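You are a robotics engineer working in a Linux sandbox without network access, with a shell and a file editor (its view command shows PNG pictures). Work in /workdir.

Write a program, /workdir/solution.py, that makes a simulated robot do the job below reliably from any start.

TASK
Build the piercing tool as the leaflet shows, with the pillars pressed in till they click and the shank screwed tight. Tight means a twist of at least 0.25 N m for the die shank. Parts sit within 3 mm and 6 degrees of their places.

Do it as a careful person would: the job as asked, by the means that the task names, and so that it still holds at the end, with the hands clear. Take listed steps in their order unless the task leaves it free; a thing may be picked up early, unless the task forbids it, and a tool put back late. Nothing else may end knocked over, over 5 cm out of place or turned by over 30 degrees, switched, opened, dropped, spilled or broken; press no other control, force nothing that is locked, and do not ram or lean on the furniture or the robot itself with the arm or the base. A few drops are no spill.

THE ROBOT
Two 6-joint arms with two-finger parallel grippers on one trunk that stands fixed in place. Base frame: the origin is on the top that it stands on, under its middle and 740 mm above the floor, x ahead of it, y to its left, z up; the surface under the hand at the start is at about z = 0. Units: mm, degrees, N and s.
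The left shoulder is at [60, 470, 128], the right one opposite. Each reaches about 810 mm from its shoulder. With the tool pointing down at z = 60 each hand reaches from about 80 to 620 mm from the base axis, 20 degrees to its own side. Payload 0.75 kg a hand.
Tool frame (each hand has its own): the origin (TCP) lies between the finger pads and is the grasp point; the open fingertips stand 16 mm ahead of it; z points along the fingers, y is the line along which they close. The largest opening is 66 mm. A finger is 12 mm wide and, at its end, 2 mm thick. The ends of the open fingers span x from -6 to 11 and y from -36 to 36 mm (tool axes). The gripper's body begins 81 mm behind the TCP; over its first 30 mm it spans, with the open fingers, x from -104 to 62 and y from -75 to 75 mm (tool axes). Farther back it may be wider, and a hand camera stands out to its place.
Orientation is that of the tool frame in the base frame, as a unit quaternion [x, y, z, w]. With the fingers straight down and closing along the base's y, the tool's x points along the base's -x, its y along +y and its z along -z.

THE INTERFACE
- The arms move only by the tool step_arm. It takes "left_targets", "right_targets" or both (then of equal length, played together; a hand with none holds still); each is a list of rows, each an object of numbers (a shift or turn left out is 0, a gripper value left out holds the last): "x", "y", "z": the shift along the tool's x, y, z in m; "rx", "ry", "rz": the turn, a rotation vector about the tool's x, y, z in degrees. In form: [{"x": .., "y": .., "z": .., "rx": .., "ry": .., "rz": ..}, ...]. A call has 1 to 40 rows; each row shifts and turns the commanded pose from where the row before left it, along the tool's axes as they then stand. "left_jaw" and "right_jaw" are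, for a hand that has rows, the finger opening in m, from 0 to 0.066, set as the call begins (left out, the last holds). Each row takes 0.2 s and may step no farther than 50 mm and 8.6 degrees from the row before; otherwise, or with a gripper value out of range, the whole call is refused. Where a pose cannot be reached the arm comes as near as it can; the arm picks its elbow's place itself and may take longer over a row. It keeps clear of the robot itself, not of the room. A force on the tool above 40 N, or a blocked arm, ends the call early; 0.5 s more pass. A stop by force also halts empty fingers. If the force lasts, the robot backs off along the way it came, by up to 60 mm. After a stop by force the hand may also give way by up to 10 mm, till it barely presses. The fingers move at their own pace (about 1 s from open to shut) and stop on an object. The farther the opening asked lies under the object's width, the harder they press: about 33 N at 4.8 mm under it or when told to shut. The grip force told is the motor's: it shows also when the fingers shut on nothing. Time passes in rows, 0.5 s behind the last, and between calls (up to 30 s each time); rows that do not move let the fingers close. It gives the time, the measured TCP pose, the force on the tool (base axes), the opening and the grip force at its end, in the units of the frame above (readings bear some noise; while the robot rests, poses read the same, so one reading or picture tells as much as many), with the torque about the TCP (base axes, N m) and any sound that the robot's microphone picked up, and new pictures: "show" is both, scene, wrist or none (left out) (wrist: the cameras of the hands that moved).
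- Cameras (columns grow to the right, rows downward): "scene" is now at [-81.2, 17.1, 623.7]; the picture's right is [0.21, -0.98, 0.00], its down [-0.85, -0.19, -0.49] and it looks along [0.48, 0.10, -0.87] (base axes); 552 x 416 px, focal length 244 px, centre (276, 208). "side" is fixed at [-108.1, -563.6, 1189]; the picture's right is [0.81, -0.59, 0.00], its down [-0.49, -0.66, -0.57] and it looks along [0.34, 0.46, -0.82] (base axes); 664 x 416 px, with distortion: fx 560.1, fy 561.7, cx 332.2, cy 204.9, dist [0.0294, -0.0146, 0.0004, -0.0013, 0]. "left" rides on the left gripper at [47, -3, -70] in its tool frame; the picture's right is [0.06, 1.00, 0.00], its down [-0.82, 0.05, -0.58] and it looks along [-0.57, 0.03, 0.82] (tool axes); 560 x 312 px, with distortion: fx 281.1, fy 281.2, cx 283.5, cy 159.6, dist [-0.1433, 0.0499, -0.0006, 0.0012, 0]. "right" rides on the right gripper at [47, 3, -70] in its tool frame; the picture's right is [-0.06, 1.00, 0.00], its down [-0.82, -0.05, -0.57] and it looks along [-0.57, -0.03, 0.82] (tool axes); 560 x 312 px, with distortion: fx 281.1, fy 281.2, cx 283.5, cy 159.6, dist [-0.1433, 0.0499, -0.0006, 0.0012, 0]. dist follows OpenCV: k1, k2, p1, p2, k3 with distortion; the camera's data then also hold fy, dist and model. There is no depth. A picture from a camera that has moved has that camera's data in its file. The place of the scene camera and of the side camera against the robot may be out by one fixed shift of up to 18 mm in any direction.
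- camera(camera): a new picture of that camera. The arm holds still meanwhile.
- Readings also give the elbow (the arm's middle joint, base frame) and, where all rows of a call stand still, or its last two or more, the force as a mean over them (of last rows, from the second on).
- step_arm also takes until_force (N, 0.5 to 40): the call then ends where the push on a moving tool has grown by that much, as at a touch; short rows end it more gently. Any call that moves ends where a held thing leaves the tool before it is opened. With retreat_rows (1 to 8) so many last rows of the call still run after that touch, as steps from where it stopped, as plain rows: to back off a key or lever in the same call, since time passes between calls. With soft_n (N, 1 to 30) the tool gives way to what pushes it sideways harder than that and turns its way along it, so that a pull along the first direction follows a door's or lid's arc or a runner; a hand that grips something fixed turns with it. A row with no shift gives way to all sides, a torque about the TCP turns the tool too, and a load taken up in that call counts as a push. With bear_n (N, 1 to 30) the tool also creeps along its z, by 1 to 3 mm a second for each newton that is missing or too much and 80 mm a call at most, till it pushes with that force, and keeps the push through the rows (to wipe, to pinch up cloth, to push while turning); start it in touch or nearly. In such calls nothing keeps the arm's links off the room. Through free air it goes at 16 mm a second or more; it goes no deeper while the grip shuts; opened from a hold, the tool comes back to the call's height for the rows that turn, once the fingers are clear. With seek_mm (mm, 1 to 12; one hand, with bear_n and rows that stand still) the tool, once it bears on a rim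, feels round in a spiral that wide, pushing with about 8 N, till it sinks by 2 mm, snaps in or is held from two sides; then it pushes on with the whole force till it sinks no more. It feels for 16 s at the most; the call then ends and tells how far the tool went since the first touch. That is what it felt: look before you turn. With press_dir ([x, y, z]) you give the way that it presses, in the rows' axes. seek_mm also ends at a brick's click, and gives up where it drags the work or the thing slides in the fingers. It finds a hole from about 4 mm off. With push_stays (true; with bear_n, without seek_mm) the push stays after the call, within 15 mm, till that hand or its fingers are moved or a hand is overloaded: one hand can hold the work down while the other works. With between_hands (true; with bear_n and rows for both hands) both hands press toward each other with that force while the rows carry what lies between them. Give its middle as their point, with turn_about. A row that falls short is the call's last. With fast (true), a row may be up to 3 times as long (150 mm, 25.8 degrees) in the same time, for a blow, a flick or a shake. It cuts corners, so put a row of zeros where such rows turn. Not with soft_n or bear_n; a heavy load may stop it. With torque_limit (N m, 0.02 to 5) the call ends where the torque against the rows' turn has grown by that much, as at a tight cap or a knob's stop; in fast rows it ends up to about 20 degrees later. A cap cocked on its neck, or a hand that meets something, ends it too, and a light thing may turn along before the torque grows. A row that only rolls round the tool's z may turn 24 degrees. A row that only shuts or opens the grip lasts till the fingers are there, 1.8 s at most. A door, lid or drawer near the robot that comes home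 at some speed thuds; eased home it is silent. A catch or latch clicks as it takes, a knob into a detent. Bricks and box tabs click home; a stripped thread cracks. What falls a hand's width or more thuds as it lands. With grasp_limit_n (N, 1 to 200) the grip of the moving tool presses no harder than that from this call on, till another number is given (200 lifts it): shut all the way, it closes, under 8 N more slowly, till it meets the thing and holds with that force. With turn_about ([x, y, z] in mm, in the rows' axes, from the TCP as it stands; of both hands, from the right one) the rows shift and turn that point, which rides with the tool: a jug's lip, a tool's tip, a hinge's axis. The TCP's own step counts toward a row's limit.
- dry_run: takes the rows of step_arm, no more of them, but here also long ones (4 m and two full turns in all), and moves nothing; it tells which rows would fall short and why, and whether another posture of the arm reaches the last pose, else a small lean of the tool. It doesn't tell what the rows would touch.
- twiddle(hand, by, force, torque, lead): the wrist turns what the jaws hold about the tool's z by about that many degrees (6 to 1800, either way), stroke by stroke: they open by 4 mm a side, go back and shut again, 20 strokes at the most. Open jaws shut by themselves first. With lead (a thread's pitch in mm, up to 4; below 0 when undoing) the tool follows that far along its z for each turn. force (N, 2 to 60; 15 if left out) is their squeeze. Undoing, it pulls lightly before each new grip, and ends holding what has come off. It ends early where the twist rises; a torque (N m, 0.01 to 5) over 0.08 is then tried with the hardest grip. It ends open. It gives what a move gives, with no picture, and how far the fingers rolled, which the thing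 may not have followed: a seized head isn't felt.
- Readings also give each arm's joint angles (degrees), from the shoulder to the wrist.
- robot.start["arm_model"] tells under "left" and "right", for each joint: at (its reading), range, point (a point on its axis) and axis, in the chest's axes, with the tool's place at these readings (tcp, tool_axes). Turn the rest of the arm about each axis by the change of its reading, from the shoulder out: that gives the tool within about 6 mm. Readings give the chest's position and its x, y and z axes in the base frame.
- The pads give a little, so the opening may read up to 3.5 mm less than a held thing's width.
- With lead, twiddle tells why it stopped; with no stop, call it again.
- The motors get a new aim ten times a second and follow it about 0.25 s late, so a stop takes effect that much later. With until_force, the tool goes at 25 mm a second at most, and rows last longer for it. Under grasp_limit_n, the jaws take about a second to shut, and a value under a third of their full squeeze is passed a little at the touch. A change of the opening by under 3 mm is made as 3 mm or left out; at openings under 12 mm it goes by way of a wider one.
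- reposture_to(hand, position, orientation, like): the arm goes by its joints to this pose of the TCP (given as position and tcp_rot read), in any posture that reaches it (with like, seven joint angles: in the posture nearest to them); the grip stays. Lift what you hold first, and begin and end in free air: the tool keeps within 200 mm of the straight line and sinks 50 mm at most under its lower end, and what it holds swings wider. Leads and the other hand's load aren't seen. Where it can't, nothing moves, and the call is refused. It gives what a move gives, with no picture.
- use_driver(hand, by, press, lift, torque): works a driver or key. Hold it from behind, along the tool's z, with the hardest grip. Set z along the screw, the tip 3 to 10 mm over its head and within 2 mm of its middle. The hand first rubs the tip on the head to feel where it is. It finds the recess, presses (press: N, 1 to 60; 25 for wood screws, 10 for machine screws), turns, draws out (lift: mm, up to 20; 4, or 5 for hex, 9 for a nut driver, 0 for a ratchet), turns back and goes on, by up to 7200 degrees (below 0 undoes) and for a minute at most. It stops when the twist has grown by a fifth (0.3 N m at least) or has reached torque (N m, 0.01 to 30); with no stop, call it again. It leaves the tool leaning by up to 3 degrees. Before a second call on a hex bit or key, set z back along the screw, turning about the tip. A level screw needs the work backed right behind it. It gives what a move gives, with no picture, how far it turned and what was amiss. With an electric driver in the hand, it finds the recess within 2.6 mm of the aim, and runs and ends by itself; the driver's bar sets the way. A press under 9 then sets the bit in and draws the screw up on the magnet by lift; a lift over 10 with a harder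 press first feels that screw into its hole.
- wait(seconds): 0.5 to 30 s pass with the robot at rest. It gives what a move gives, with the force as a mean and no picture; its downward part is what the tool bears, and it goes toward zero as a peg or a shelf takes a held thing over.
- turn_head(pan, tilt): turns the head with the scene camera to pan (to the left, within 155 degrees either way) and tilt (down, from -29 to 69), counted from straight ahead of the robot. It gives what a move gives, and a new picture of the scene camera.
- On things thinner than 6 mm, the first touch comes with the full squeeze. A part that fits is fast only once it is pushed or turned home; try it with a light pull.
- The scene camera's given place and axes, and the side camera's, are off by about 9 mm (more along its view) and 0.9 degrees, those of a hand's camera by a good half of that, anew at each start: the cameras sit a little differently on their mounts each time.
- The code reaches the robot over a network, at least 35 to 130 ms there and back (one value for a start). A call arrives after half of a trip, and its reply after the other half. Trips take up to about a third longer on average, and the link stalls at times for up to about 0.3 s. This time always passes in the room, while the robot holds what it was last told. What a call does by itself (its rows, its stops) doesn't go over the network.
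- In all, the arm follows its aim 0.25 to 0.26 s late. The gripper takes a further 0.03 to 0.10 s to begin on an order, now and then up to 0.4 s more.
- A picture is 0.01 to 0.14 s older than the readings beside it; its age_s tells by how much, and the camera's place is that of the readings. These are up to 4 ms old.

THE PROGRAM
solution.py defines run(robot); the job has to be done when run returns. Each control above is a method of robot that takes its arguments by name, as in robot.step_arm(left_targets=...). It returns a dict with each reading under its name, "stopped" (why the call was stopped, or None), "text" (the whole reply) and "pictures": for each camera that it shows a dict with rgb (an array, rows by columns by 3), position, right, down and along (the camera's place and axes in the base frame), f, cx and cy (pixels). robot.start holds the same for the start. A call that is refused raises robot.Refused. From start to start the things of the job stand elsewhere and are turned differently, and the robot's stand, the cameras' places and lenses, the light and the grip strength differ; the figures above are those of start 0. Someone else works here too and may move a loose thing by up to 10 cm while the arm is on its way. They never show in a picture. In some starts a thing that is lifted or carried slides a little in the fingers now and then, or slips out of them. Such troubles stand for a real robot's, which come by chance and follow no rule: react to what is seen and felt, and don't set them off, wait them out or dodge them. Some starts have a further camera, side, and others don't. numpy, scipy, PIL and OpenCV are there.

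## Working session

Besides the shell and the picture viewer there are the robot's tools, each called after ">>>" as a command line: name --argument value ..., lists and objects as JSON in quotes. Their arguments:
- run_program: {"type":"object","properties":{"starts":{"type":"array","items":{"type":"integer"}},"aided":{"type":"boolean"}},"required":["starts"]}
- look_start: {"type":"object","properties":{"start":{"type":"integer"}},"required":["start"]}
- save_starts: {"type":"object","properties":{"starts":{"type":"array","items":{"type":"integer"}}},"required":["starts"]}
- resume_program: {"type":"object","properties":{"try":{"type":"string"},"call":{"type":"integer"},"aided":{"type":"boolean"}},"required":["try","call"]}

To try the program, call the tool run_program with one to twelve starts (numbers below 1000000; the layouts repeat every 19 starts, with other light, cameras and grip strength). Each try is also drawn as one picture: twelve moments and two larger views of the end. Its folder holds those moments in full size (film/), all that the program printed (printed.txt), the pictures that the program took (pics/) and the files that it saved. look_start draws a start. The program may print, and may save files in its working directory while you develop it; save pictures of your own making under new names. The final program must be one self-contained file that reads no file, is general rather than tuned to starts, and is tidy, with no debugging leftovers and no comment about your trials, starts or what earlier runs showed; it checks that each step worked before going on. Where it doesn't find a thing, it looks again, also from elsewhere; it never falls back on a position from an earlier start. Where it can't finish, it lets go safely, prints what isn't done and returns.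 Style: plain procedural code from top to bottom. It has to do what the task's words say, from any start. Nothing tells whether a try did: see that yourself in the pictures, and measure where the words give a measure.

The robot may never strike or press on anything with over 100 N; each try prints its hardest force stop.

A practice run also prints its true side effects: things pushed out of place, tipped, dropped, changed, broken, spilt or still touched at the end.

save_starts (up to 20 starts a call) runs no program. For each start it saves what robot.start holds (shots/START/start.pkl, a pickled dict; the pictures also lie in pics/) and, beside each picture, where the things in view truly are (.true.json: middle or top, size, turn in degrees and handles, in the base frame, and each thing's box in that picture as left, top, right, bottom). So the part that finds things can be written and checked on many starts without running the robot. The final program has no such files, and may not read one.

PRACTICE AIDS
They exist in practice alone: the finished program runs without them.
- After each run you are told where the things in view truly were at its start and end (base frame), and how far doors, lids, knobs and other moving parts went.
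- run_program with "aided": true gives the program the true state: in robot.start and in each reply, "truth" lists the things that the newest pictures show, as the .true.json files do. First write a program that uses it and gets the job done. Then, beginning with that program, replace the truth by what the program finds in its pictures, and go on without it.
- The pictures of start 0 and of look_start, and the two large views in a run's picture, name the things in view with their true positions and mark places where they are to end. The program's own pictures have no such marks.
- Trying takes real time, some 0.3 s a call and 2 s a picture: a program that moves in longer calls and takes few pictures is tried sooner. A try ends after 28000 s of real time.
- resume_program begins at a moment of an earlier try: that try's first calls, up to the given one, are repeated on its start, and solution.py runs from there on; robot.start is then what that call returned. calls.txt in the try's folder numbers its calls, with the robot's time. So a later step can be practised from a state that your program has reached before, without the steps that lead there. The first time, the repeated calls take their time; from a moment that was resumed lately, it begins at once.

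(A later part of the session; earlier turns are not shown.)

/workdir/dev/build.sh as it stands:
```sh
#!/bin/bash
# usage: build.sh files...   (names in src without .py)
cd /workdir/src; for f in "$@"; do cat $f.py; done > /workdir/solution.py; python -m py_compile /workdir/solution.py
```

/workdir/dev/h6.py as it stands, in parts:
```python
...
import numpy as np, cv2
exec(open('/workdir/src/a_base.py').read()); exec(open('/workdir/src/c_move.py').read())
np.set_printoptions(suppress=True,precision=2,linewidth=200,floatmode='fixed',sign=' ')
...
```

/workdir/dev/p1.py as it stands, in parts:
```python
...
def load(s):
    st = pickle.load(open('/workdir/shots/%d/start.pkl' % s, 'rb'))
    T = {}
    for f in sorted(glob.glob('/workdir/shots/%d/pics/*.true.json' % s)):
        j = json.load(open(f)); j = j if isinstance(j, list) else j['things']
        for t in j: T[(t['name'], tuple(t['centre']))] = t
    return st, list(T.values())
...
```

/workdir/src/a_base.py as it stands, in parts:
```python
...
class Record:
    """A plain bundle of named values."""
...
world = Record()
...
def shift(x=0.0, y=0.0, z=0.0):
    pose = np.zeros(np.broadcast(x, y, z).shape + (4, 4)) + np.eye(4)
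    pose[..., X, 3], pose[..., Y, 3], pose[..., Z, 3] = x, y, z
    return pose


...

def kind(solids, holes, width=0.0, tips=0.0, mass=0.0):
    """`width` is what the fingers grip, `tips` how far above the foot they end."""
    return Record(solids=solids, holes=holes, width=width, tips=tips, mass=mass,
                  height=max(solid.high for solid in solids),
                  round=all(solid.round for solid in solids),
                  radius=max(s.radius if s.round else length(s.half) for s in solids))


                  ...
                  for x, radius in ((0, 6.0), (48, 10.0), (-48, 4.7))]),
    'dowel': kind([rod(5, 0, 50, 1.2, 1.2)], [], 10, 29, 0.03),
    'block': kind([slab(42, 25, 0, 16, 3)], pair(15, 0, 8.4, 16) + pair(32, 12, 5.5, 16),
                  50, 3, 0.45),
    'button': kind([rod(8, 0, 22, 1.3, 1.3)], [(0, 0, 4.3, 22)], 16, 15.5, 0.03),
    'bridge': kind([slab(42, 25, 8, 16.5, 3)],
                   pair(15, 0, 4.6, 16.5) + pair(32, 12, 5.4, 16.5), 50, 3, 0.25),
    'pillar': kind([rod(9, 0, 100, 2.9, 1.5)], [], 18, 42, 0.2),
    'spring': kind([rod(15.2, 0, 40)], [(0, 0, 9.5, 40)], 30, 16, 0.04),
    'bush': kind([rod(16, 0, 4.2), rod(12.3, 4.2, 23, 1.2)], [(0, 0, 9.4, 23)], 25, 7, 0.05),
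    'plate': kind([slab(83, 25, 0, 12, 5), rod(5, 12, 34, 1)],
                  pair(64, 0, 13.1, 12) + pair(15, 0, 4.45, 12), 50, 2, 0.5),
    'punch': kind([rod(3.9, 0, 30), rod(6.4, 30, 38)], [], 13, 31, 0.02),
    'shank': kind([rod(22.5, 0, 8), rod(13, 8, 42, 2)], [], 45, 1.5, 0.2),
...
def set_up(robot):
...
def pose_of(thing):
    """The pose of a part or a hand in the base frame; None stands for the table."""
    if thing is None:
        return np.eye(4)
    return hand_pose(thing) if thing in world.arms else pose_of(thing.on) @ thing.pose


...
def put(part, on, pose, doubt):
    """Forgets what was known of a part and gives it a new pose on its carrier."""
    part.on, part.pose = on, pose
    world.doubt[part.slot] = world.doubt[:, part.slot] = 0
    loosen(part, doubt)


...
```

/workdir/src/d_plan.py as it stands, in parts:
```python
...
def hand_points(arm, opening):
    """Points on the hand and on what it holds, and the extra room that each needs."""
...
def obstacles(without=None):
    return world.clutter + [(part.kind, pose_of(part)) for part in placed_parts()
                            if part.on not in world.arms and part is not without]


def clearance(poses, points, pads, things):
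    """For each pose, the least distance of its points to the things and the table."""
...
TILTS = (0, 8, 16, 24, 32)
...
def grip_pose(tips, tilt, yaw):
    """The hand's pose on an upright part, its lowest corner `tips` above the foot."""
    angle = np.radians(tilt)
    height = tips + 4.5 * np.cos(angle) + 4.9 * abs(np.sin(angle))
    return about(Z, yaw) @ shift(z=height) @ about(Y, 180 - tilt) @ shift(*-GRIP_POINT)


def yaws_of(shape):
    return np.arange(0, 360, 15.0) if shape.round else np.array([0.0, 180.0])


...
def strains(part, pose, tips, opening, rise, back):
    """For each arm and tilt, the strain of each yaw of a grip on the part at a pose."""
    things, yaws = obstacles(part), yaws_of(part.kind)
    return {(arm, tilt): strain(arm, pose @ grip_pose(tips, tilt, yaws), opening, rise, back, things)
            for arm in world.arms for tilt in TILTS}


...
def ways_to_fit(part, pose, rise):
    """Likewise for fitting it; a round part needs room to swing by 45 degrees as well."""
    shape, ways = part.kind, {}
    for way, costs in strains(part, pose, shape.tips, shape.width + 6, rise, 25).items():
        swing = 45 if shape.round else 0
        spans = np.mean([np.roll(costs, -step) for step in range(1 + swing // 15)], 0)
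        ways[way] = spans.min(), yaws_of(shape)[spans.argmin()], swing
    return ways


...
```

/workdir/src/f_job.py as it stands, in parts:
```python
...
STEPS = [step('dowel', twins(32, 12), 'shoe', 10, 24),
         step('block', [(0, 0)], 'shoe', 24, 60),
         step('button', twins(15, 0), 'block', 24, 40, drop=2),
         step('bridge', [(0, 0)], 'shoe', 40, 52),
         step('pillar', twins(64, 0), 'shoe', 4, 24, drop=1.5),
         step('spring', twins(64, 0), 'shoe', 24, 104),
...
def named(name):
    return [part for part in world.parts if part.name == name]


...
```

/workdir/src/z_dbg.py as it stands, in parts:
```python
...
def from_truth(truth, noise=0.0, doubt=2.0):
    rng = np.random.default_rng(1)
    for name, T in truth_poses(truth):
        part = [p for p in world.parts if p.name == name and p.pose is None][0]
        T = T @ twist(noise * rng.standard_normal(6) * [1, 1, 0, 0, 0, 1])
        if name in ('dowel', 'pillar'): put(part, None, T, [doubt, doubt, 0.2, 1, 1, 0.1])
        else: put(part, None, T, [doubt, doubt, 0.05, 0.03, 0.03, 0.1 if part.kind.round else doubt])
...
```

```bash
cd /workdir; cat src/e_hands.py src/f_job.py
```

```text
# ---------------------------------------------------------------- taking and leaving a part

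def lose(part):
    for arm in world.arms:
        if arm.held is part:
            arm.held, arm.load = None, 0.0
    part.last_seen, part.pose, part.on, part.place = pose_of(part)[:3, 3], None, None, None
    raise Trouble(f'the {part.name} is not where it was')


def look_at(arm, part):
    look(arm)
    if not is_good(part.fit):
        lose(part)


def check_grip(arm):
    if not -4.5 < arm.opening - arm.held.kind.width < 2.5:
        lose(arm.held)


def look_in_hand(arm):
    look(arm)
    check_grip(arm)


def close_on(arm, part, goal):
    """Shuts the fingers on a part once the hand is at the goal."""
    glide(arm, lenient(arm, goal, GRIP_POINT), 2)
    settle(arm, goal, GRIP_POINT, 1.0)
    relax(arm, 0, 4)
    hand_over(part, arm)
    arm.held = part
    loosen(part, [0.7, 0.7, 0.3, 1, 1, 0.1 if part.kind.round else 1])
    check_grip(arm)


def pick(arm, part, grip):
    shape = part.kind
    for gap in (45, 14):
        goal = pose_of(part) @ grip @ shift(z=shape.tips - shape.height - gap)
        if within_reach(angles_for(arm, goal), 2) or gap == 14:
            travel(arm, goal, min(66, shape.width + (40 if gap > 14 else 14)))
            look_at(arm, part)
    glide(arm, pose_of(part) @ grip @ shift(z=-6), 6)
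    look_at(arm, part)
    close_on(arm, part, pose_of(part) @ grip)


def lift(arm, rise):
    arm.load = arm.held.kind.mass
    glide(arm, shift(z=rise) @ hand_pose(arm), 5, push=-1)
    may_have_slipped(arm.held, 1, 0.3)
    look_in_hand(arm)


def foot_of(part, spot):
    return (inverse(pose_of(spot)) @ pose_of(part))[:3, 3]


def holding_at(part, spot, x=0.0, y=0.0, z=0.0):
    """The hand's pose with the held part upright and its foot at this point from the spot."""
    return pose_of(spot) @ shift(x, y, z) @ inverse(part.pose)


def move_foot(arm, spot, x, y, z, pace=2, **options):
    part = arm.held
    glide(arm, lenient(arm, holding_at(part, spot, x, y, z), part.pose[:3, 3]), pace, **options)
    check_grip(arm)


def let_go(arm, carrier):
    part = arm.held
    hand_over(part, carrier)
    arm.held, arm.load = None, 0.0
    relax(arm, min(66, part.kind.width + 9), 4)


def back_off(arm, part):
    glide(arm, hand_pose(arm) @ shift(z=min(-25, part.kind.tips - part.kind.height - 12)), 8)


def set_down(arm, spot):
    """Stands the held part on the table."""
    part = arm.held
    travel(arm, holding_at(part, spot, z=14))
    look_in_hand(arm)
    move_foot(arm, spot, 0, 0, 4)
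    for push in (0, 0.5, 1, 1.5, 2):
        foot = foot_of(part, spot)
        if foot[Z] > 0.5:
            move_foot(arm, spot, *foot[:2], -0.5, push=push)
    let_go(arm, None)
    lay(part, pose_of(part), 1.5)
    back_off(arm, part)
    look_at(arm, part)


# ---------------------------------------------------------------- fitting a part

# Ever greater efforts on a part that binds: the push, and whether to twist or rock it too.
EFFORTS = [(1, False), (2.5, False), (2.5, True), (4, False), (4, True), (6, True), (8, True)]
HOPS = [(0, 0)] * 4 + [(np.cos(angle), np.sin(angle)) for angle in np.arange(5) * 4 * np.pi / 5]


def swing(spot):
    """Turns a spot to the other of its two headings."""
    spot.pose, spot.swing = spot.pose @ about(Z, spot.swing), -spot.swing


def work(arm, spot, way, push):
    """Moves the held part along its guide. Returns how far it went down."""
    part = arm.held
    foot = foot_of(part, spot)
    rock = abs(push) > 1 and not part.kind.round
    move_foot(arm, spot, *foot[:2] - np.clip(foot[:2], -1.2, 1.2), foot[Z] - way, 3,
              rows=10 if rock else 2, push=push, shake=0.8 * rock)
    return foot[Z] - foot_of(part, spot)[Z]


def sink(arm, spot, depth, efforts, stride):
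    """Works the held part down to a height with so many of the efforts. Returns the height reached."""
    effort = 0
    for _ in range(40):
        left = foot_of(arm.held, spot)[Z] - depth
        if left < 0.7 or effort >= (min(efforts, 3) if left < 2 else efforts):
            break
        push, turning = EFFORTS[effort]
        if turning:
            swing(spot)
        way = min(1.5 if effort else stride, left)
        gained = work(arm, spot, way, push)
        if gained > 0.6 * way + push / 3 - 0.4:
            effort = 0
        elif effort or gained < 0.5:
            effort += 1
        if turning:
            may_have_slipped(arm.held, 1.5, 0.5)
            look_in_hand(arm)
    return foot_of(arm.held, spot)[Z]


def draw_up(arm, spot, height):
    for pull in (1, 2, 4, 7):
        left = height - foot_of(arm.held, spot)[Z]
        if left > 0:
            work(arm, spot, -min(left + 1, 8), -pull)


def thread(arm, spot, mouth, depth):
    """Sets the held part that deep into a guide; where it lands on the rim, it hops and tries again."""
    part = arm.held
    for hop in HOPS:
        move_foot(arm, spot, *hop, mouth + 8, 4)
        look_in_hand(arm)
        move_foot(arm, spot, *hop, mouth + 4)
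        settle(arm, holding_at(part, spot, *hop, mouth + 4), part.pose[:3, 3], 0.7, 2)
        move_foot(arm, spot, *hop, mouth - 1, push=0)
        if sink(arm, spot, mouth - depth - 2, 1 if part.kind.round else 2, 2.5) < mouth - 0.9:
            sink(arm, spot, mouth - depth - 2, 5, 2.5)
        may_have_slipped(part, 1.5, 0.3)
        look_in_hand(arm)
        if foot_of(part, spot)[Z] < mouth - depth and lean(pose_of(part)) < 7:
            return
        draw_up(arm, spot, mouth + 2)
        swing(spot)
    raise Trouble(f'the {part.name} does not go on')


def lower(arm, spot, seat):
    """Lowers a threaded part to its seat; where it catches, it comes up a little and tries again."""
    part = arm.held
    for hop in HOPS:
        stride = 10 if foot_of(part, spot)[Z] > seat + 20 else 4
        height = sink(arm, spot, seat, 7, stride)
        if height < seat + 2:
            return
        draw_up(arm, spot, height + 2.5)
        may_have_slipped(part, 1.5, 0.5)
        look_in_hand(arm)
        move_foot(arm, spot, *hop, height + 2)
    raise Trouble(f'the {part.name} does not go home')


def inspect(arm, part):
    """Looks at a part from two sides. Returns whether it was seen."""
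    seen = 0
    for turn in (45, -45, 0, 90, -90):
        goal = view_pose(arm, carry(pose_of(part), [(0, 0, 0.7 * part.kind.height)])[0], turn)
        if goal is not None and seen < 2:
            travel(arm, goal, 66)
            look(arm)
            seen += is_good(part.fit)
    return seen > 0


def press(part):
    """Presses on top of a part with shut fingers, ever harder, till it clicks."""
    top = part.kind.height
    table = strains(part, pose_of(part), top, 0, 20, 0)
    arm, tilt = min(table, key=lambda way: table[way].min() + (way[1] / 16) ** 2)
    yaw = yaws_of(part.kind)[table[arm, tilt].argmin()]
    grip = about(Z, yaw) @ shift(x=3 * (tilt > 0)) @ grip_pose(top, tilt, 0)
    make_room(arm)
    travel(arm, shift(z=18) @ pose_of(part) @ grip, 30)
    look(arm)
    glide(arm, shift(z=5) @ pose_of(part) @ grip, 4, jaw=0)
    settle(arm, shift(z=5) @ pose_of(part) @ grip, GRIP_POINT, 1.0)
    world.sounds.clear()
    for push in (1, 5, 10, 14, 18, 22, 26, 30, 34):
        goal = lenient(arm, shift(z=-0.5) @ pose_of(part) @ grip, GRIP_POINT)
        if not glide(arm, goal, 2, rows=4, push=push) or world.sounds:
            break
    relax(arm)
    glide(arm, shift(z=15) @ hand_pose(arm), 5)
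    return 'snap' in world.sounds


def make_room(arm):
    for other in world.arms:
        if other is not arm:
            park(other)


# ---------------------------------------------------------------- screwing

def plan_strokes(part, axis):
    """The arm, the tilt and the run of yaws, clockwise, with which a hand can turn the part best."""
    best = (-np.inf,)
    table = strains(part, axis, part.kind.tips, part.kind.width + 10, 16, 0)
    for (arm, tilt), costs in table.items():
        spins = angles_for(arm, axis @ grip_pose(part.kind.tips, tilt, yaws_of(part.kind)))[:, 5]
        for first in range(24):
            count = 0
            while (count < 17 and costs[(first - count) % 24] < 4
                   and (count == 0 or abs(spins[(first - count) % 24] - spins[(first - count + 1) % 24]) < 60)):
                count += 1
            score = count - tilt / 2 - np.mean([costs[(first - n) % 24] for n in range(max(count, 1))])
            if count > 3 and score > best[0]:
                best = score, arm, tilt, 15.0 * first, 15.0 * (first - count + 1)
    if len(best) == 1:
        raise Trouble(f'no hand can turn the {part.name}')
    return best[1:]


def orbit(arm, axis, height, tilt, start, end, **options):
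    """Swings the hand round a vertical axis from one yaw to another."""
    count = int(abs(end - start) / 7) + 1
    yaws = np.linspace(start, end, count + 1)[1:]
    return drive(arm, angles_for(arm, axis @ grip_pose(height, tilt, yaws)), **options)


def screw(part, plate):
    """Screws the shank down stroke by stroke till the twist has risen."""
    shape = part.kind
    arm, tilt, start, end = plan_strokes(part, pose_of(plate) @ shift(z=20))
    make_room(arm)
    pick(arm, part, inverse(pose_of(part)) @ pose_of(plate) @ shift(z=foot_of(part, plate)[Z])
         @ grip_pose(shape.tips, tilt, start))
    for _ in range(int(5400 / (start - end))):
        height = foot_of(part, plate)[Z]
        orbit(arm, pose_of(plate), height + shape.tips - 1.5 * (start - end) / 720, tilt, start, end, push=2)
        torque, height = arm.torque[Z], foot_of(part, plate)[Z]
        let_go(arm, plate)
        put(part, plate, shift(z=height), [0.4, 0.4, 1, 1, 1, 0.1])
        look(arm)
        log('stroke', tilt, start - end, 'Mz', torque, 'h %.1f %.1f' % (height, foot_of(part, plate)[Z]), truth_of('shank'), truth_of('plate'))
        if torque > 0.3:
            return
        height = foot_of(part, plate)[Z]
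        orbit(arm, pose_of(plate), height + shape.tips + 1, tilt, end, start)
        close_on(arm, part, pose_of(plate) @ grip_pose(height + shape.tips, tilt, start))
    let_go(arm, plate)
    raise Trouble('the shank does not get tight')


# ---------------------------------------------------------------- the job

def step(name, places, guide, seat, mouth, clear=0.0, drop=0.0):
    """Heights are those of the part's foot: `mouth` where it meets its guide, `seat` at home.

    `clear` is the height of anything taller that it has to pass. Where the fingers cannot
    follow all the way, they let go `drop` above the seat.
    """
    return Record(name=name, places=places, guide=guide, seat=seat, mouth=mouth,
                  clear=max(clear, mouth), drop=drop)


def twins(x, y):
    return [(x, y), (-x, -y)]


STEPS = [step('dowel', twins(32, 12), 'shoe', 10, 24),
         step('block', [(0, 0)], 'shoe', 24, 60),
         step('button', twins(15, 0), 'block', 24, 40, drop=2),
         step('bridge', [(0, 0)], 'shoe', 40, 52),
         step('pillar', twins(64, 0), 'shoe', 4, 24, drop=1.5),
         step('spring', twins(64, 0), 'shoe', 24, 104),
         step('bush', twins(64, 0), 'shoe', 64, 104),
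         step('plate', [(0, 0)], 'shoe', 68.2, 87, clear=104),
         step('punch', twins(15, 0), 'plate', 50.2, 80.2, drop=1),
         step('shank', [(0, 0)], 'plate', 88.2, 102.2)]


def named(name):
    return [part for part in world.parts if part.name == name]


def spot_for(task, place):
    """The frame at table level under a place of the tool, which rides with the part that guides."""
    guide = named(task.guide)[0]
    where = inverse(pose_of(world.shoe)) @ pose_of(guide)
    pose = shift(*carry(where @ about(Z, 180 * (where[X, X] < 0)), [(*place, 0)])[0, :2])
    return Record(on=guide, pose=inverse(where) @ pose, place=place)


def next_move(task, places):
    """The first move of the best way to share the loose parts out among the open places."""
    parts = [part for part in named(task.name) if part.place is None]
    low = task.seat + task.drop
    moves = [[plan_move(part, Record(on=spot_for(task, place), pose=shift(z=low)), task.clear + 12 - low)
              for part in parts] for place in places]
    shares = [[row[(first + number) % len(parts)] for number, row in enumerate(moves)]
              for first in range(len(parts))]
    share = min(shares, key=lambda share: sum(min(move.total, 100) for move in share))
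    move = min(share, key=lambda move: move.total)
    if move.total == np.inf:
        raise Trouble(f'no hand can take the {task.name} to its place')
    return move


def advance(task, places):
    """Takes one part a step nearer to one of the open places."""
    move = next_move(task, places)
    arm, part = move.arm, move.part
    log('====', task.name, arm.name, move.tilt, '%.1f' % move.cost, 'relay' if move.spot.on is None else '', 't', world.reply['time'])
    make_room(arm)
    pick(arm, part, move.grip)
    log('closed', arm.opening)
    lift(arm, rise_of(part))
    if move.spot.on is None:
        set_down(arm, Record(on=None, pose=move.spot.pose @ about(Z, move.turn)))
        log('set down', true_on_shoe(part))
        return
    home = move.spot.on
    spot = Record(on=home, pose=about(Z, move.turn), swing=move.swing)
    travel(arm, holding_at(part, spot, z=task.clear + 14))
    look_in_hand(arm)
    world.sounds.clear()
    if part.name == 'shank':
        move_foot(arm, spot, 0, 0, task.mouth + 6, 4)
        look_in_hand(arm)
        move_foot(arm, spot, 0, 0, task.mouth + 4)
        settle(arm, holding_at(part, spot, z=task.mouth + 4), part.pose[:3, 3], 0.7, 2)
        move_foot(arm, spot, 0, 0, task.mouth - 1, push=0)
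        sink(arm, spot, task.seat, 4, 2.5)
    else:
        thread(arm, spot, task.mouth, 4)
        log('threaded')
        lower(arm, spot, task.seat + task.drop)
    h = foot_of(part, spot)[Z]
    let_go(arm, home.on)
    put(part, home.on, home.pose @ spot.pose @ shift(z=h - task.drop / 2), [0.4, 0.4, 2.5, 2.5, 2.5, 0.5])
    back_off(arm, part)
    inspect(arm, part)
    log('placed', part.name, 'tilt', move.tilt, 'h %.1f' % h, foot_of(part, home), true_on_shoe(part))
    if part.name == 'pillar' and 'snap' not in world.sounds:
        log('PRESS', press(part))
        loosen(part, [0.2, 0.2, 1.5, 1, 1, 0])
    if part.name == 'shank':
        snapshot('screw')
        screw(part, home.on)
        back_off(arm, part)
    part.place = home.place
```

```bash
cd /workdir; cat src/z_dbg.py src/t1.py dev/p1.py dev/p2.py; ls dev runs | head -120
```

```text
# ================================================================ development only
import pickle, time
np.set_printoptions(suppress=True, precision=2, linewidth=200)
NAMES = {'die shoe':'shoe','die block':'block','stripper bridge':'bridge','punch plate':'plate','dowel pin':'dowel','die button':'button','die spring':'spring','pillar bush':'bush','piercing punch':'punch','die shank':'shank','guide pillar':'pillar'}
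def truth_poses(truth):
    out = [(NAMES[t['name']], shift(*t['centre'][:2], t['foot_top_z'][0]) @ about(Z, t['yaw'])) for t in truth]
    d = [t for t in truth if t['name'] == 'dowel pin']
    T = shift(*np.mean([t['centre'][:2] for t in d], 0), 0) @ about(Z, d[0]['yaw'] + 90)
    return out + [('rack', T), ('pillar', T @ shift(48, -23, 6))]
def from_truth(truth, noise=0.0, doubt=2.0):
    rng = np.random.default_rng(1)
    for name, T in truth_poses(truth):
        part = [p for p in world.parts if p.name == name and p.pose is None][0]
        T = T @ twist(noise * rng.standard_normal(6) * [1, 1, 0, 0, 0, 1])
        if name in ('dowel', 'pillar'): put(part, None, T, [doubt, doubt, 0.2, 1, 1, 0.1])
        else: put(part, None, T, [doubt, doubt, 0.05, 0.03, 0.03, 0.1 if part.kind.round else doubt])
def overlay(arm, view, zoom=2):
    im = cv2.resize((255 * (np.clip(view.image[:, :, ::-1] - 12, 0, 255) / 255.) ** 0.7).astype(np.uint8), None, fx=zoom, fy=zoom, interpolation=cv2.INTER_CUBIC)
    m = cv2.resize(view.free, None, fx=zoom, fy=zoom, interpolation=cv2.INTER_NEAREST)
    cv2.drawContours(im, cv2.findContours(m, cv2.RETR_LIST, cv2.CHAIN_APPROX_NONE)[0], -1, (120, 60, 0), 1)
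    into = inverse(hand_pose(arm) @ arm.camera)
    P = [(p, into @ pose_of(p)) for p in placed_parts()]
    for p, T in P:
        e = visible_edges(view, p.kind, T, [(o.kind, U) for o, U in P if o is not p])
        if not len(e): continue
        u = project(view, carry(T, e[:, :3]))
        for q in u: cv2.circle(im, tuple((((q + .5) * zoom - .5) * 8).round().astype(int)), 8, (0, 0, 255) if is_good(p.fit) else (255, 0, 255), -1, cv2.LINE_AA, 3)
        if p.fit is not None: cv2.putText(im, '%.2f' % p.fit.share, tuple((u.max(0) * zoom).astype(int)), 0, 0.4, (255, 255, 0))
    return im
def fits():
    return ' '.join('%s:%.2f/%.1f/%.1f' % (p.name, p.fit.share, p.fit.spread, p.fit.surprise) for p in world.parts if p.fit is not None)

DBG = Record(log=[], n=0, truth=None)
def log(*a):
    with open('log.txt', 'a') as f: print(' '.join(' '.join(map(str, a)).split()).replace('[ ', '[').replace(' ]', ']'), file=f)
class Spy:
    def __init__(self, robot): self.robot = robot; self.start = robot.start; self.Refused = robot.Refused
    def __getattr__(self, name):
        def call(**kw):
            r = getattr(self.robot, name)(**kw); DBG.n += 1
            if r.get('truth'): DBG.truth = r['truth']
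            extra = {k: v for k, v in r.items() if not any(k.startswith(p) for p in ('left_', 'right_', 'chest', 'head pan', 'left joints', 'right joints')) and k not in ('time', 'text', 'pictures', 'truth', 'stops so far') and not k.startswith('stopped in') and v}
            if extra: log('   !', DBG.n, name, extra)
            DBG.log.append(dict(n=DBG.n, call=name, kw=kw, r={k: v for k, v in r.items() if k != 'pictures'}))
            return r
        return call
class _P(pickle.Pickler):
    def persistent_id(self, o): return 'R' if o is Record else None
class _U(pickle.Unpickler):
    def persistent_load(self, o): return Record
def snapshot(tag=''):
    log('SNAP', DBG.n, tag)
    with open('snap%d.pkl' % DBG.n, 'wb') as f: _P(f).dump(({k: v for k, v in world.__dict__.items() if k not in ('robot', 'reply')}, DBG.n, DBG.truth, getattr(DBG, 'shoe', None)))
def restore(robot):
    import glob, os
    if robot.start['time'] == 0: return False
    for line in open('/workdir/dev/resume.txt'):
        d, n = line.split()
        t = [float(l.split()[1]) for l in open('/workdir/runs/%s/calls.txt' % d) if l.split()[0] == n][0]
        if abs(t - robot.start['time']) < 0.11: break
    else: raise RuntimeError('no snapshot')
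    w, DBG.n, DBG.truth, DBG.shoe = _U(open('/workdir/runs/%s/snap%s.pkl' % (d, n), 'rb')).load()
    world.__dict__.update(w); world.robot = Spy(robot); take_in(robot.start)
    for p in world.parts: p.kind = KINDS[p.name]
    return True
def on_shoe(part): return inverse(pose_of(world.shoe)) @ pose_of(part)
def true_on_shoe(part):
    """true foot place on the shoe (x, y, z), tilt, yaw of the nearest thing of that name"""
    c = carry(pose_of(part), [(0, 0, part.kind.height / 2)])[0]
    T = [t for t in DBG.truth or [] if NAMES.get(t['name']) == part.name]
    if not T or getattr(DBG, 'shoe', None) is None: return '?'
    t = min(T, key=lambda t: length(np.array(t['centre']) - c))
    if length(np.array(t['centre']) - c) > 25: return '?'
    S = inverse(DBG.shoe); e = carry(inverse(pose_of(world.shoe)), [c])[0]
    return 'err %s z %.0f tilt %.0f/%.1f' % ((e - carry(S, [t['centre']])[0]).round(1), t['foot_top_z'][0], t['tilt'], lean(pose_of(part))) + ('' if part.kind.round else ' yaw %.1f/%.1f' % ((t['yaw'] - heading(DBG.shoe) + 90) % 180 - 90, (heading(on_shoe(part)) + 90) % 180 - 90))
_drive = drive
def drive(arm, path, jaw=None, rest=1, push=None, shake=0.0):
    a0 = arm.angles; done = _drive(arm, path, jaw, rest, push, shake)
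    T = hand_pose(arm); R = about(Z, arm.angles[0])[:3, :3]; miss = (T[:3, 3] - hand_pose(arm, path[-1])[:3, 3]) @ R
    DBG.log[-1].update(arm=arm.name, q0=a0, goal=path[-1], path=np.array(path), q=arm.angles, aim=arm.aim, push=push, load=arm.load, held=arm.held and arm.held.name)
    more = ''
    if arm.held and length(on_shoe(arm.held)[:2, 3]) < 72: more = 'foot %s %s' % (on_shoe(arm.held)[:3, 3].round(1), true_on_shoe(arm.held))
    log('  ', DBG.n, arm.name[0], 'n%d' % len(path), '' if more else T[:3, 3].round(0), 'miss', miss.round(1), 'F', (arm.force @ R).round(0), 'Mz %.2f' % arm.torque[Z] if getattr(DBG, 'tag', '') == 'shank' else '', 'w', arm.opening, '' if push is None else 'push %.1f' % push, more)
    return done
_study = study
def study(arm, view):
    b = hand_pose(arm); _study(arm, view)
    log('  ', DBG.n, 'LOOK', arm.name[0], between(b, hand_pose(arm)).round(1), true_on_shoe(arm.held) if arm.held else '', fits())
    im = overlay(arm, view, 1.5); cv2.putText(im, '%d %s' % (DBG.n, getattr(DBG, 'tag', '')), (5, 455), 0, 0.7, (0, 255, 255), 2)
    cv2.imwrite('o%04d.jpg' % DBG.n, im)
def truth_of(name):
    return [(t['centre'], t['foot_top_z'], t['tilt'], t['yaw']) for t in DBG.truth or [] if NAMES.get(t['name']) == name]
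def dump(): pickle.dump(DBG.log, open('log.pkl', 'wb'))
def aided_start(robot):
    set_up(Spy(robot)); DBG.truth = robot.start['truth']
    for arm in world.arms:
        arm.camera = find_fingers(arm, robot.start['pictures'][arm.name])[0]
        take_aim(arm)
    from_truth(robot.start['truth'], 1.0, 3.0); DBG.shoe = [T for n, T in truth_poses(robot.start['truth']) if n == 'shoe'][0]
    R = world.rack.pose
    world.clutter = [(kind([rod(45, 0, 60), rod(28, 60, 300)], []), shift(-5, 0)),
                     (kind([slab(50, 900, 0, 400)], []), shift(R[X, 3] + 235, 0) @ about(Y, 15) @ shift(z=-20)),
                     (kind([slab(70, 250, 0, 100)], []), R @ shift(30, -420))]
    s = world.shoe.pose[:3, 3]
    for arm in world.arms: park(arm)
    for arm in world.arms:
        for k, (d, z, turn) in enumerate(((90, 230, 0), (60, 170, 40), (140, 200, -40))):
            v = s[:2] - arm.shoulder[:2, 3]; r = min(length(v) - d, 480); p = arm.shoulder[:2, 3] + v / length(v) * r
            travel(arm, over(arm, *p, z, 10, turn)); look(arm)
        park(arm)
def truth_poses2(truth): return [(NAMES[t['name']], shift(*t['centre'][:2], t['foot_top_z'][0]) @ about(Z, t['yaw'])) for t in truth]
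def cheat(part):
    for arm in world.arms: park(arm)
    take_in(world.robot.step_arm(left_targets=[{}], show='scene'))
    T = [T for n, T in truth_poses2(DBG.truth) if n == part.name and all(length(T[:3, 3] - pose_of(o)[:3, 3]) > 10 for o in placed_parts() if o.name == n)]
    log('CHEAT', part.name, truth_of(part.name)); lay(part, min(T, key=lambda T: length(T[:3, 3] - part.last_seen)), 2)
def run(robot):
    try:
        if not restore(robot): aided_start(robot); world.step = 0; world.troubles = 0
        while world.step < len(STEPS):
            task = STEPS[world.step]
            places = [p for p in task.places if all(q.place != p for q in named(task.name))]
            if not places: world.step += 1; continue
            snapshot(task.name); DBG.tag = task.name
            try: advance(task, places)
            except Trouble as e:
                log('TROUBLE', e); print('TROUBLE', DBG.n, e); world.troubles += 1
                if world.troubles > 2 or any(a.held for a in world.arms): break
                for a in world.arms:
                    if hand_pose(a)[Z, 3] < 150: glide(a, hand_pose(a) @ shift(z=-40))
                for p in world.parts:
                    if p.pose is None: cheat(p)
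        else:
            for arm in world.arms: park(arm)
        snapshot('end')
    finally:
        dump()
import sys, json, glob, pickle, time
exec(''.join(open('/workdir/src/%s.py' % f).read() for f in 'a_base b_see c_move d_plan e_hands z_dbg'.split()))
def load(s):
    st = pickle.load(open('/workdir/shots/%d/start.pkl' % s, 'rb'))
    T = {}
    for f in sorted(glob.glob('/workdir/shots/%d/pics/*.true.json' % s)):
        j = json.load(open(f)); j = j if isinstance(j, list) else j['things']
        for t in j: T[(t['name'], tuple(t['centre']))] = t
    return st, list(T.values())
if __name__ == '__main__':
  for s in range(19):
    st, T = load(s)
    sh = [t for t in T if t['name'] == 'die shoe'][0]
    out = []
    for t in T:
        if t['name'] in ('die shoe', 'die block', 'stripper bridge', 'punch plate', 'die shank'):
            c = np.array(t['centre'][:2]); o = []
            for y in (470, -470):
                v = c - [60, y]; o.append('%d/%d' % (length(v), abs((np.degrees(np.arctan2(v[1], v[0])) - t['yaw'] + 90) % 180 - 90)))
            out.append(NAMES[t['name']][:5] + ' ' + ' '.join(o))
    print(s, len(T), ' | '.join(sorted(out, key=lambda a: a[:4] != 'shoe')))
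exec(open('/workdir/dev/p1.py').read().split("if __name__")[0]); exec(open('/workdir/src/f_job.py').read())
for s in map(int, sys.argv[1:]):
    st, T = load(s); t0 = time.time()
    set_up(Record(start=st)); from_truth(T)
    R = world.rack.pose
    world.clutter = [(kind([rod(45, 0, 60), rod(28, 60, 300)], []), shift(-5, 0)),
                     (kind([slab(50, 900, 0, 400)], []), shift(R[X, 3] + 235, 0) @ about(Y, 15) @ shift(z=-20)),
                     (kind([slab(70, 250, 0, 100)], []), R @ shift(30, -420))]
    out = []
    for task in STEPS:
        places = list(task.places)
        for k in range(6):
            if not places: break
            try: m = next_move(task, places)
            except Trouble: out.append('**' + task.name); m = None; p = [p for p in named(task.name) if not p.place][0]; p.place = places.pop(); put(p, world.shoe, shift(*p.place, task.seat), np.ones(6)); continue
            out.append('%s%s%d%s' % (task.name[:3], m.arm.name[0].upper(), m.tilt, '' if m.cost < 4 else '(%.0f)' % m.cost) + ('>' if m.spot.on is None else ''))
            if m.spot.on is None: put(m.part, None, m.spot.pose, np.ones(6))
            else: m.part.place = m.spot.on.place; put(m.part, world.shoe, shift(*m.part.place, task.seat), np.ones(6)); places.remove(m.part.place)
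    a, *r = plan_strokes(named('shank')[0], pose_of(named('plate')[0]) @ shift(z=20))
    print(s, ' '.join(out), a.name, r[0], r[1] - r[2], '%.0fs' % (time.time() - t0), flush=True)
dev:
build.sh
e1.py
f1.py
f2.py
geo.py
h1.py
h2.py
h3.py
h4.py
h5.py
h6.py
kin.py
lib0.py
m1.pkl
m1.py
m2.pkl
m2.py
m3.py
p1.py
p2.py
plot.py
seq.py
t.py
vis0.py
y1.py

runs:
002_start1
003_start3
004_start3
005_start3
006_start0
006_start3
007_start0
008_start1
009_start1
010_start2
011_start0
012_start0
013_start0
013_start1
013_start2
014_start0
014_start1
015_start0
016_start0
016_start1
017_start0
017_start1
017_start2
017_start4
018_start0
018_start1
018_start2
018_start4
018_start5
018_start7
019_start0
019_start10
019_start12
019_start4
019_start6
019_start7
```

View /workdir/start0/pics/000_scene.png

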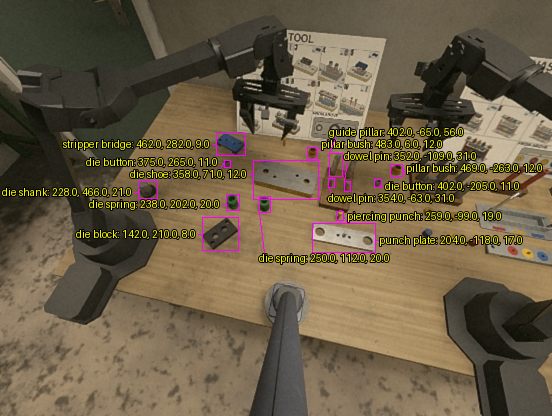

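```bash
cd /workdir; ls v | head -80; ls shots/0/pics; ls pics | head; cat shots/0/pics/*scene*.true.json | head -c 2500
```

```text
a.png
b.png
c.png
m0.png
m12.png
m18.png
m6.png
000_left.json
000_left.png
000_left.true.json
000_right.json
000_right.png
000_right.true.json
000_scene.json
000_scene.png
000_scene.true.json
000_side.json
000_side.png
000_side.true.json
{"time_s": 0.0, "things": [{"name": "die shoe", "centre": [358.0, 71.0, 12.0], "size": [184.0, 84.0, 24.0], "yaw": -94.0, "tilt": 0, "foot_top_z": [0.0, 24.0], "box": [253, 160, 318, 199]}, {"name": "die block", "centre": [142.0, 210.0, 8.0], "size": [84.0, 50.0, 16.0], "yaw": -36.0, "tilt": 0, "foot_top_z": [0.0, 16.0], "box": [202, 217, 238, 250]}, {"name": "stripper bridge", "centre": [462.0, 282.0, 9.0], "size": [84.0, 50.0, 17.0], "yaw": -111.0, "tilt": 0, "foot_top_z": [0.0, 17.0], "box": [216, 133, 245, 155]}, {"name": "punch plate", "centre": [204.0, -118.0, 17.0], "size": [166.0, 50.0, 34.0], "yaw": 91.0, "tilt": 0, "foot_top_z": [0.0, 34.0], "box": [312, 223, 375, 252]}, {"name": "dowel pin", "centre": [354.0, -63.0, 31.0], "size": [10.0, 10.0, 50.0], "yaw": -93.0, "tilt": 0, "foot_top_z": [6.0, 56.0], "box": [328, 178, 334, 187]}, {"name": "die button", "centre": [375.0, 265.0, 11.0], "size": [16.0, 16.0, 22.0], "yaw": -149.0, "tilt": 0, "foot_top_z": [0.0, 22.0], "box": [224, 160, 230, 167]}, {"name": "die spring", "centre": [250.0, 112.0, 20.0], "size": [31.0, 29.0, 40.0], "yaw": -110.0, "tilt": 0, "foot_top_z": [0.0, 40.0], "box": [259, 196, 270, 212]}, {"name": "pillar bush", "centre": [469.0, -263.0, 12.0], "size": [32.0, 32.0, 23.0], "yaw": 47.0, "tilt": 0, "foot_top_z": [0.0, 23.0], "box": [390, 164, 402, 176]}, {"name": "piercing punch", "centre": [259.0, -99.0, 19.0], "size": [13.0, 13.0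, 38.0], "yaw": 97.0, "tilt": 0, "foot_top_z": [0.0, 38.0], "box": [336, 211, 343, 220]}, {"name": "dowel pin", "centre": [352.0, -109.0, 31.0], "size": [10.0, 10.0, 50.0], "yaw": -93.0, "tilt": 0, "foot_top_z": [6.0, 56.0], "box": [344, 181, 350, 191]}, {"name": "die button", "centre": [402.0, -205.0, 11.0], "size": [16.0, 16.0, 22.0], "yaw": -166.0, "tilt": 0, "foot_top_z": [0.0, 22.0], "box": [374, 179, 381, 187]}, {"name": "die spring", "centre": [238.0, 202.0, 20.0], "size": [31.0, 29.0, 40.0], "yaw": 84.0, "tilt": 0, "foot_top_z": [0.0, 40.0], "box": [226, 194, 239, 210]}, {"name": "pillar bush", "centre": [483.0, 6.0, 12.0], "size": [32.0, 32.0, 23.0], "yaw": 105.0, "tilt": 0, "foot_top_z": [0.0, 23.0], "box": [307, 147, 317, 158]}, {"name": "piercing punch", "centre": [499.0, 104.0, 19.0], "size": [13.0, 13.0, 38.0], "yaw": -38.0, "tilt": 0, "foot_top_z": [0.0, 38.0]}, {"name": "die shank", "centre": [228.0, 466.0, 21.0], "size": [46.0, 46.0, 42.0], "yaw": -21.0, "tilt": 0, "foot_top_z": [0.0, 42.0], "box": [138, 181, 157, 198]}, {"name": "guide 
```

```bash
cd /workdir; cat > dev/p3.py <<'EOF'
exec(open('/workdir/dev/p1.py').read().split("if __name__")[0]); exec(open('/workdir/src/f_job.py').read())
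st, T = load(int(sys.argv[1]))
set_up(Record(start=st)); from_truth(T)
for task in STEPS[:8]:
    for p, place in zip(named(task.name), task.places):
        put(p, world.shoe, shift(*place, task.seat), np.ones(6))
p = named('punch')[0]
P = pose_of(world.shoe) @ shift(15, 0, 51.2)
for tilt in TILTS:
    poses = P @ grip_pose(p.kind.tips, tilt, yaws_of(p.kind))
    pts, pads = hand_points(None, 19)
    print(tilt, clearance(poses, pts, pads, obstacles(p)).round(1))
    print('   pick', clearance(pose_of(p) @ grip_pose(p.kind.tips, tilt, yaws_of(p.kind)), *hand_points(None, 27), obstacles(p)).round(1))
EOF
python dev/p3.py 0
```

```text
0 [ 2.   2.   0.4 -2.2 -3.1 -2.9 -3.3 -3.9 -3.6 -3.9 -1.8  1.8  2.   1.8 -1.8 -3.9 -3.6 -3.9 -3.3 -2.9 -3.1 -2.2  0.4  2. ]
   pick [12.6 12.6 13.4 15.1 17.6 21.  19.8 16.7 14.4 13.  12.5 12.7 12.6 12.6 13.4 15.1 17.6 21.  19.8 16.7 14.4 13.  12.5 12.7]
8 [ 2.   1.5 -0.9 -3.4 -2.9 -3.1 -3.3 -3.5 -3.7 -2.5 -0.4  2.   2.   2.  -0.4 -2.5 -3.7 -3.5 -3.3 -3.1 -2.9 -3.4 -0.9  1.5]
   pick [12.7 12.8 13.7 15.5 18.2 21.6 20.4 17.2 14.8 13.3 12.7 12.8 13.5 13.4 14.1 15.6 17.9 21.1 20.  17.1 15.  13.8 13.4 13.3]
16 [ 2.   0.7 -2.  -3.9 -2.8 -3.5 -3.3 -3.  -3.7 -1.   1.3  2.   2.   2.   1.3 -1.  -3.7 -3.  -3.3 -3.5 -2.8 -3.9 -2.   0.7]
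   pick [12.7 13.  14.1 16.  18.8 22.2 21.  17.8 15.3 13.6 12.8 12.8 13.6 14.4 14.9 16.2 18.4 21.4 20.3 17.6 15.7 14.7 14.3 13.3]
24 [ 2.   0.7 -2.7 -3.4 -2.8 -3.8 -3.5 -3.1 -3.5 -0.6  2.   2.   2.   2.   2.  -0.6 -3.5 -3.1 -3.5 -3.8 -2.8 -3.4 -2.7  0.7]
   pick [12.8 13.3 14.5 16.5 19.  22.4 21.2 18.1 15.8 14.  13.  12.9 13.5 14.9 15.8 17.  19.  21.8 20.8 18.2 16.5 15.6 14.4 13.2]
32 [ 2.   0.9 -3.  -3.6 -2.8 -4.  -4.1 -3.9 -3.5 -0.8  1.8  2.   2.   2.   1.8 -0.8 -3.5 -3.9 -4.1 -4.  -2.8 -3.6 -3.   0.9]
   pick [13.  13.5 14.8 16.5 18.9 22.  14.4 18.1 12.1  9.4 11.6 12.9 13.4 14.7 16.4 17.8 19.7 22.4 21.4 19.  17.4 15.9 14.2 13.2]
```

```bash
cd /workdir; python - <<'EOF'
import re
p='src/d_plan.py'; s=open(p).read()
s=s.replace('''    """Likewise for fitting it; a round part needs room to swing by 45 degrees as well."""
    shape, ways = part.kind, {}
    for way, costs in strains(part, pose, shape.tips, shape.width + 6, rise, 25).items():
        swing = 45 if shape.round else 0
        spans = np.mean([np.roll(costs, -step) for step in range(1 + swing // 15)], 0)
        ways[way] = spans.min(), yaws_of(shape)[spans.argmin()], swing
    return ways
''','''    """Likewise for fitting it, with room to twist it to and fro if that can be had."""
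    shape, ways = part.kind, {}
    for way, costs in strains(part, pose, shape.tips, shape.width + 6, rise, 25).items():
        options = []
        for swing in range(0, shape.swing + 1, 15):
            spans = np.mean([np.roll(costs, -step) for step in range(1 + swing // 15)], 0)
            options.append((spans.min() + (shape.swing - swing) / 5, yaws_of(shape)[spans.argmin()], swing))
        ways[way] = min(options)
    return ways
''')
open(p,'w').write(s)
p='src/a_base.py'; s=open(p).read()
s=s.replace('''def kind(solids, holes, width=0.0, tips=0.0, mass=0.0):
    """`width` is what the fingers grip, `tips` how far above the foot they end."""
    return Record(solids=solids, holes=holes, width=width, tips=tips, mass=mass,''','''def kind(solids, holes, width=0.0, tips=0.0, mass=0.0, swing=0):
    """The fingers grip `width` and end `tips` above the foot; a twist by `swing` frees it."""
    return Record(solids=solids, holes=holes, width=width, tips=tips, mass=mass, swing=swing,''')
s=s.replace("10, 29, 0.03)","10, 29, 0.03, 45)").replace("16, 15.5, 0.03)","16, 15.5, 0.03, 45)").replace("18, 42, 0.2)","18, 42, 0.2, 15)")
s=s.replace("30, 16, 0.04)","30, 16, 0.04, 15)").replace("25, 7, 0.05)","25, 7, 0.05, 15)").replace("13, 31, 0.02)","13, 31, 0.02, 15)")
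open(p,'w').write(s)
EOF
(python dev/p2.py 0 1 2 3 4 5 6 7 8 > /tmp/a.txt 2>&1 &  python dev/p2.py 9 10 11 12 13 14 15 16 17 18 > /tmp/b.txt 2>&1; wait; cat /tmp/a.txt /tmp/b.txt)
```

```text
0 dowR8 dowL16 bloL0 butL0 butR8> butL0 briL0 pilR0 pilL24 sprL0 sprL8 busL16 busR8 plaR24(5) punL8 punL0(4) shaL0(5) left 0 240.0 38s
1 dowR0 dowR8 bloL0 butL0 butL0 briL0 pilR0 pilR16 sprL0 sprL16 busR0 busR16 plaR0 punR0 punR8 shaL0 left 0 240.0 14s
2 dowR0 dowR8 bloL0 butL8 butR16 briL0 pilR8 pilR16 sprL0 sprR0 busR0 busL0 plaL0 punR8 punR0> punL0 shaL0 left 0 240.0 30s
3 dowL0 dowL0 bloL0 butL0 butL8 briL0 pilL8 pilL8 sprL0 sprL0 busL0 busL0 plaL0 punL0 punL0 shaL0 left 0 240.0 16s
4 dowR8 dowR24 bloL0 butL0 butL0 briL0 pilR8 pilR0> pilL0 sprL0 sprL8 busR8 busL16 plaL0 punL0 punL0 shaL0 left 0 240.0 29s
5 dowR0 dowR8 bloL0 butL0 butR8 briL0 pilR0 pilR16 sprL0 sprL0> sprR0 busR0 busR16 plaR8 punL0 punR0 shaL8 left 0 240.0 26s
6 dowR8> dowL0 dowR8> dowL0 bloL0 butL0 butL0 briL0 pilR0> pilL0 pilR0> pilL0 sprL0 sprL0 busL8 busR0> busL0 plaL8 punL0 punL16 shaL0 left 0 240.0 77s
7 dowR16 dowR24 bloL0 butL24(5) butR0> butL0 briL0 pilR8 pilR0> pilL0 sprL0 sprL16 busR8 busL16 plaL0 punL16 punR24> punL0 shaL0 left 0 240.0 49s
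8 dowR16 dowL24 bloL0 butL0 butL0 briL0 pilR8 pilR8> pilL0 sprL0 sprL0 busL0 busR16 plaL0 punL8 punR24(4) shaL0 left 0 240.0 18s
9 dowR0 dowR16 bloL16(6) butR0 butR8 briL16 pilR8 pilR16 sprL8 sprL0> sprR24(4) busL8 busR16 plaR16 punL16 punR16(6) shaL16(5) right 8 150.0 26s
10 dowR8 dowR24 bloL0 butL0 butL0 briL0 pilR0 pilR0> pilL0 sprL0 sprL8 busL8 busR24 plaL0 punL8 punR16 shaL0 left 0 240.0 28s
11 dowL8 dowL16 bloL0 butL0 butL24(5) briL0 pilR16 pilL16 sprL0 sprL0 busR16 busR16> busL0 plaL0 punL0 punL0 shaL0 left 0 240.0 23s
12 dowR0 dowR16 bloL0 butL0 butL8 briL0 pilR0 pilR24 sprL0 sprL0 busL8 busR8 plaL0 punR8 punR16> punL0 shaL0 left 0 240.0 21s
13 dowR8 dowR24 bloL0 butL8 butR8> butL0 briL0 pilR0 pilR0> pilL0 sprL0 sprL16 busL0 busR8 plaL0 punR16 punL24(4) shaL8 left 0 240.0 23s
14 dowR0 dowR0 bloL0> bloR0 butR0 butR8 briL24(5) pilR0 pilR0 sprR8 sprL16 busR0 busR0 plaL0> plaR0 punR0 punR0 shaR24(5) right 0 240.0 25s
15 dowR0 dowR8 bloL0 butL0 butR8 briL0 pilR0 pilR16 sprL0 sprL16 busR0 busL8 plaL0 punR8 punR0 shaL0 left 0 240.0 18s
16 dowR8 dowR16 bloL0 butL0 butR8 briL0 pilR0 pilR24 sprL0 sprL0 busR8 busL16 plaL0 punR8 punR0> punL0 shaL0 left 0 240.0 31s
17 dowR8 dowR24 bloL0 butL0 butL0 briL0 pilR0 pilR0> pilL0 sprL0 sprL0 busR8 busR8> busL0 plaL0 punL0 punR16 shaL0 left 0 240.0 37s
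18 dowR8 dowR16 bloL0 butR8> butL0 butR24> butL0 briL0(4) pilR8 pilR24 sprL0 sprL8 busL0 busL8 plaL24(4) punL16 punR16 shaL0 left 0 240.0 41s
```

```bash
cd /workdir; dev/build.sh a_base b_see c_move d_plan e_hands f_job z_dbg t1
```

```text
(no output)
```

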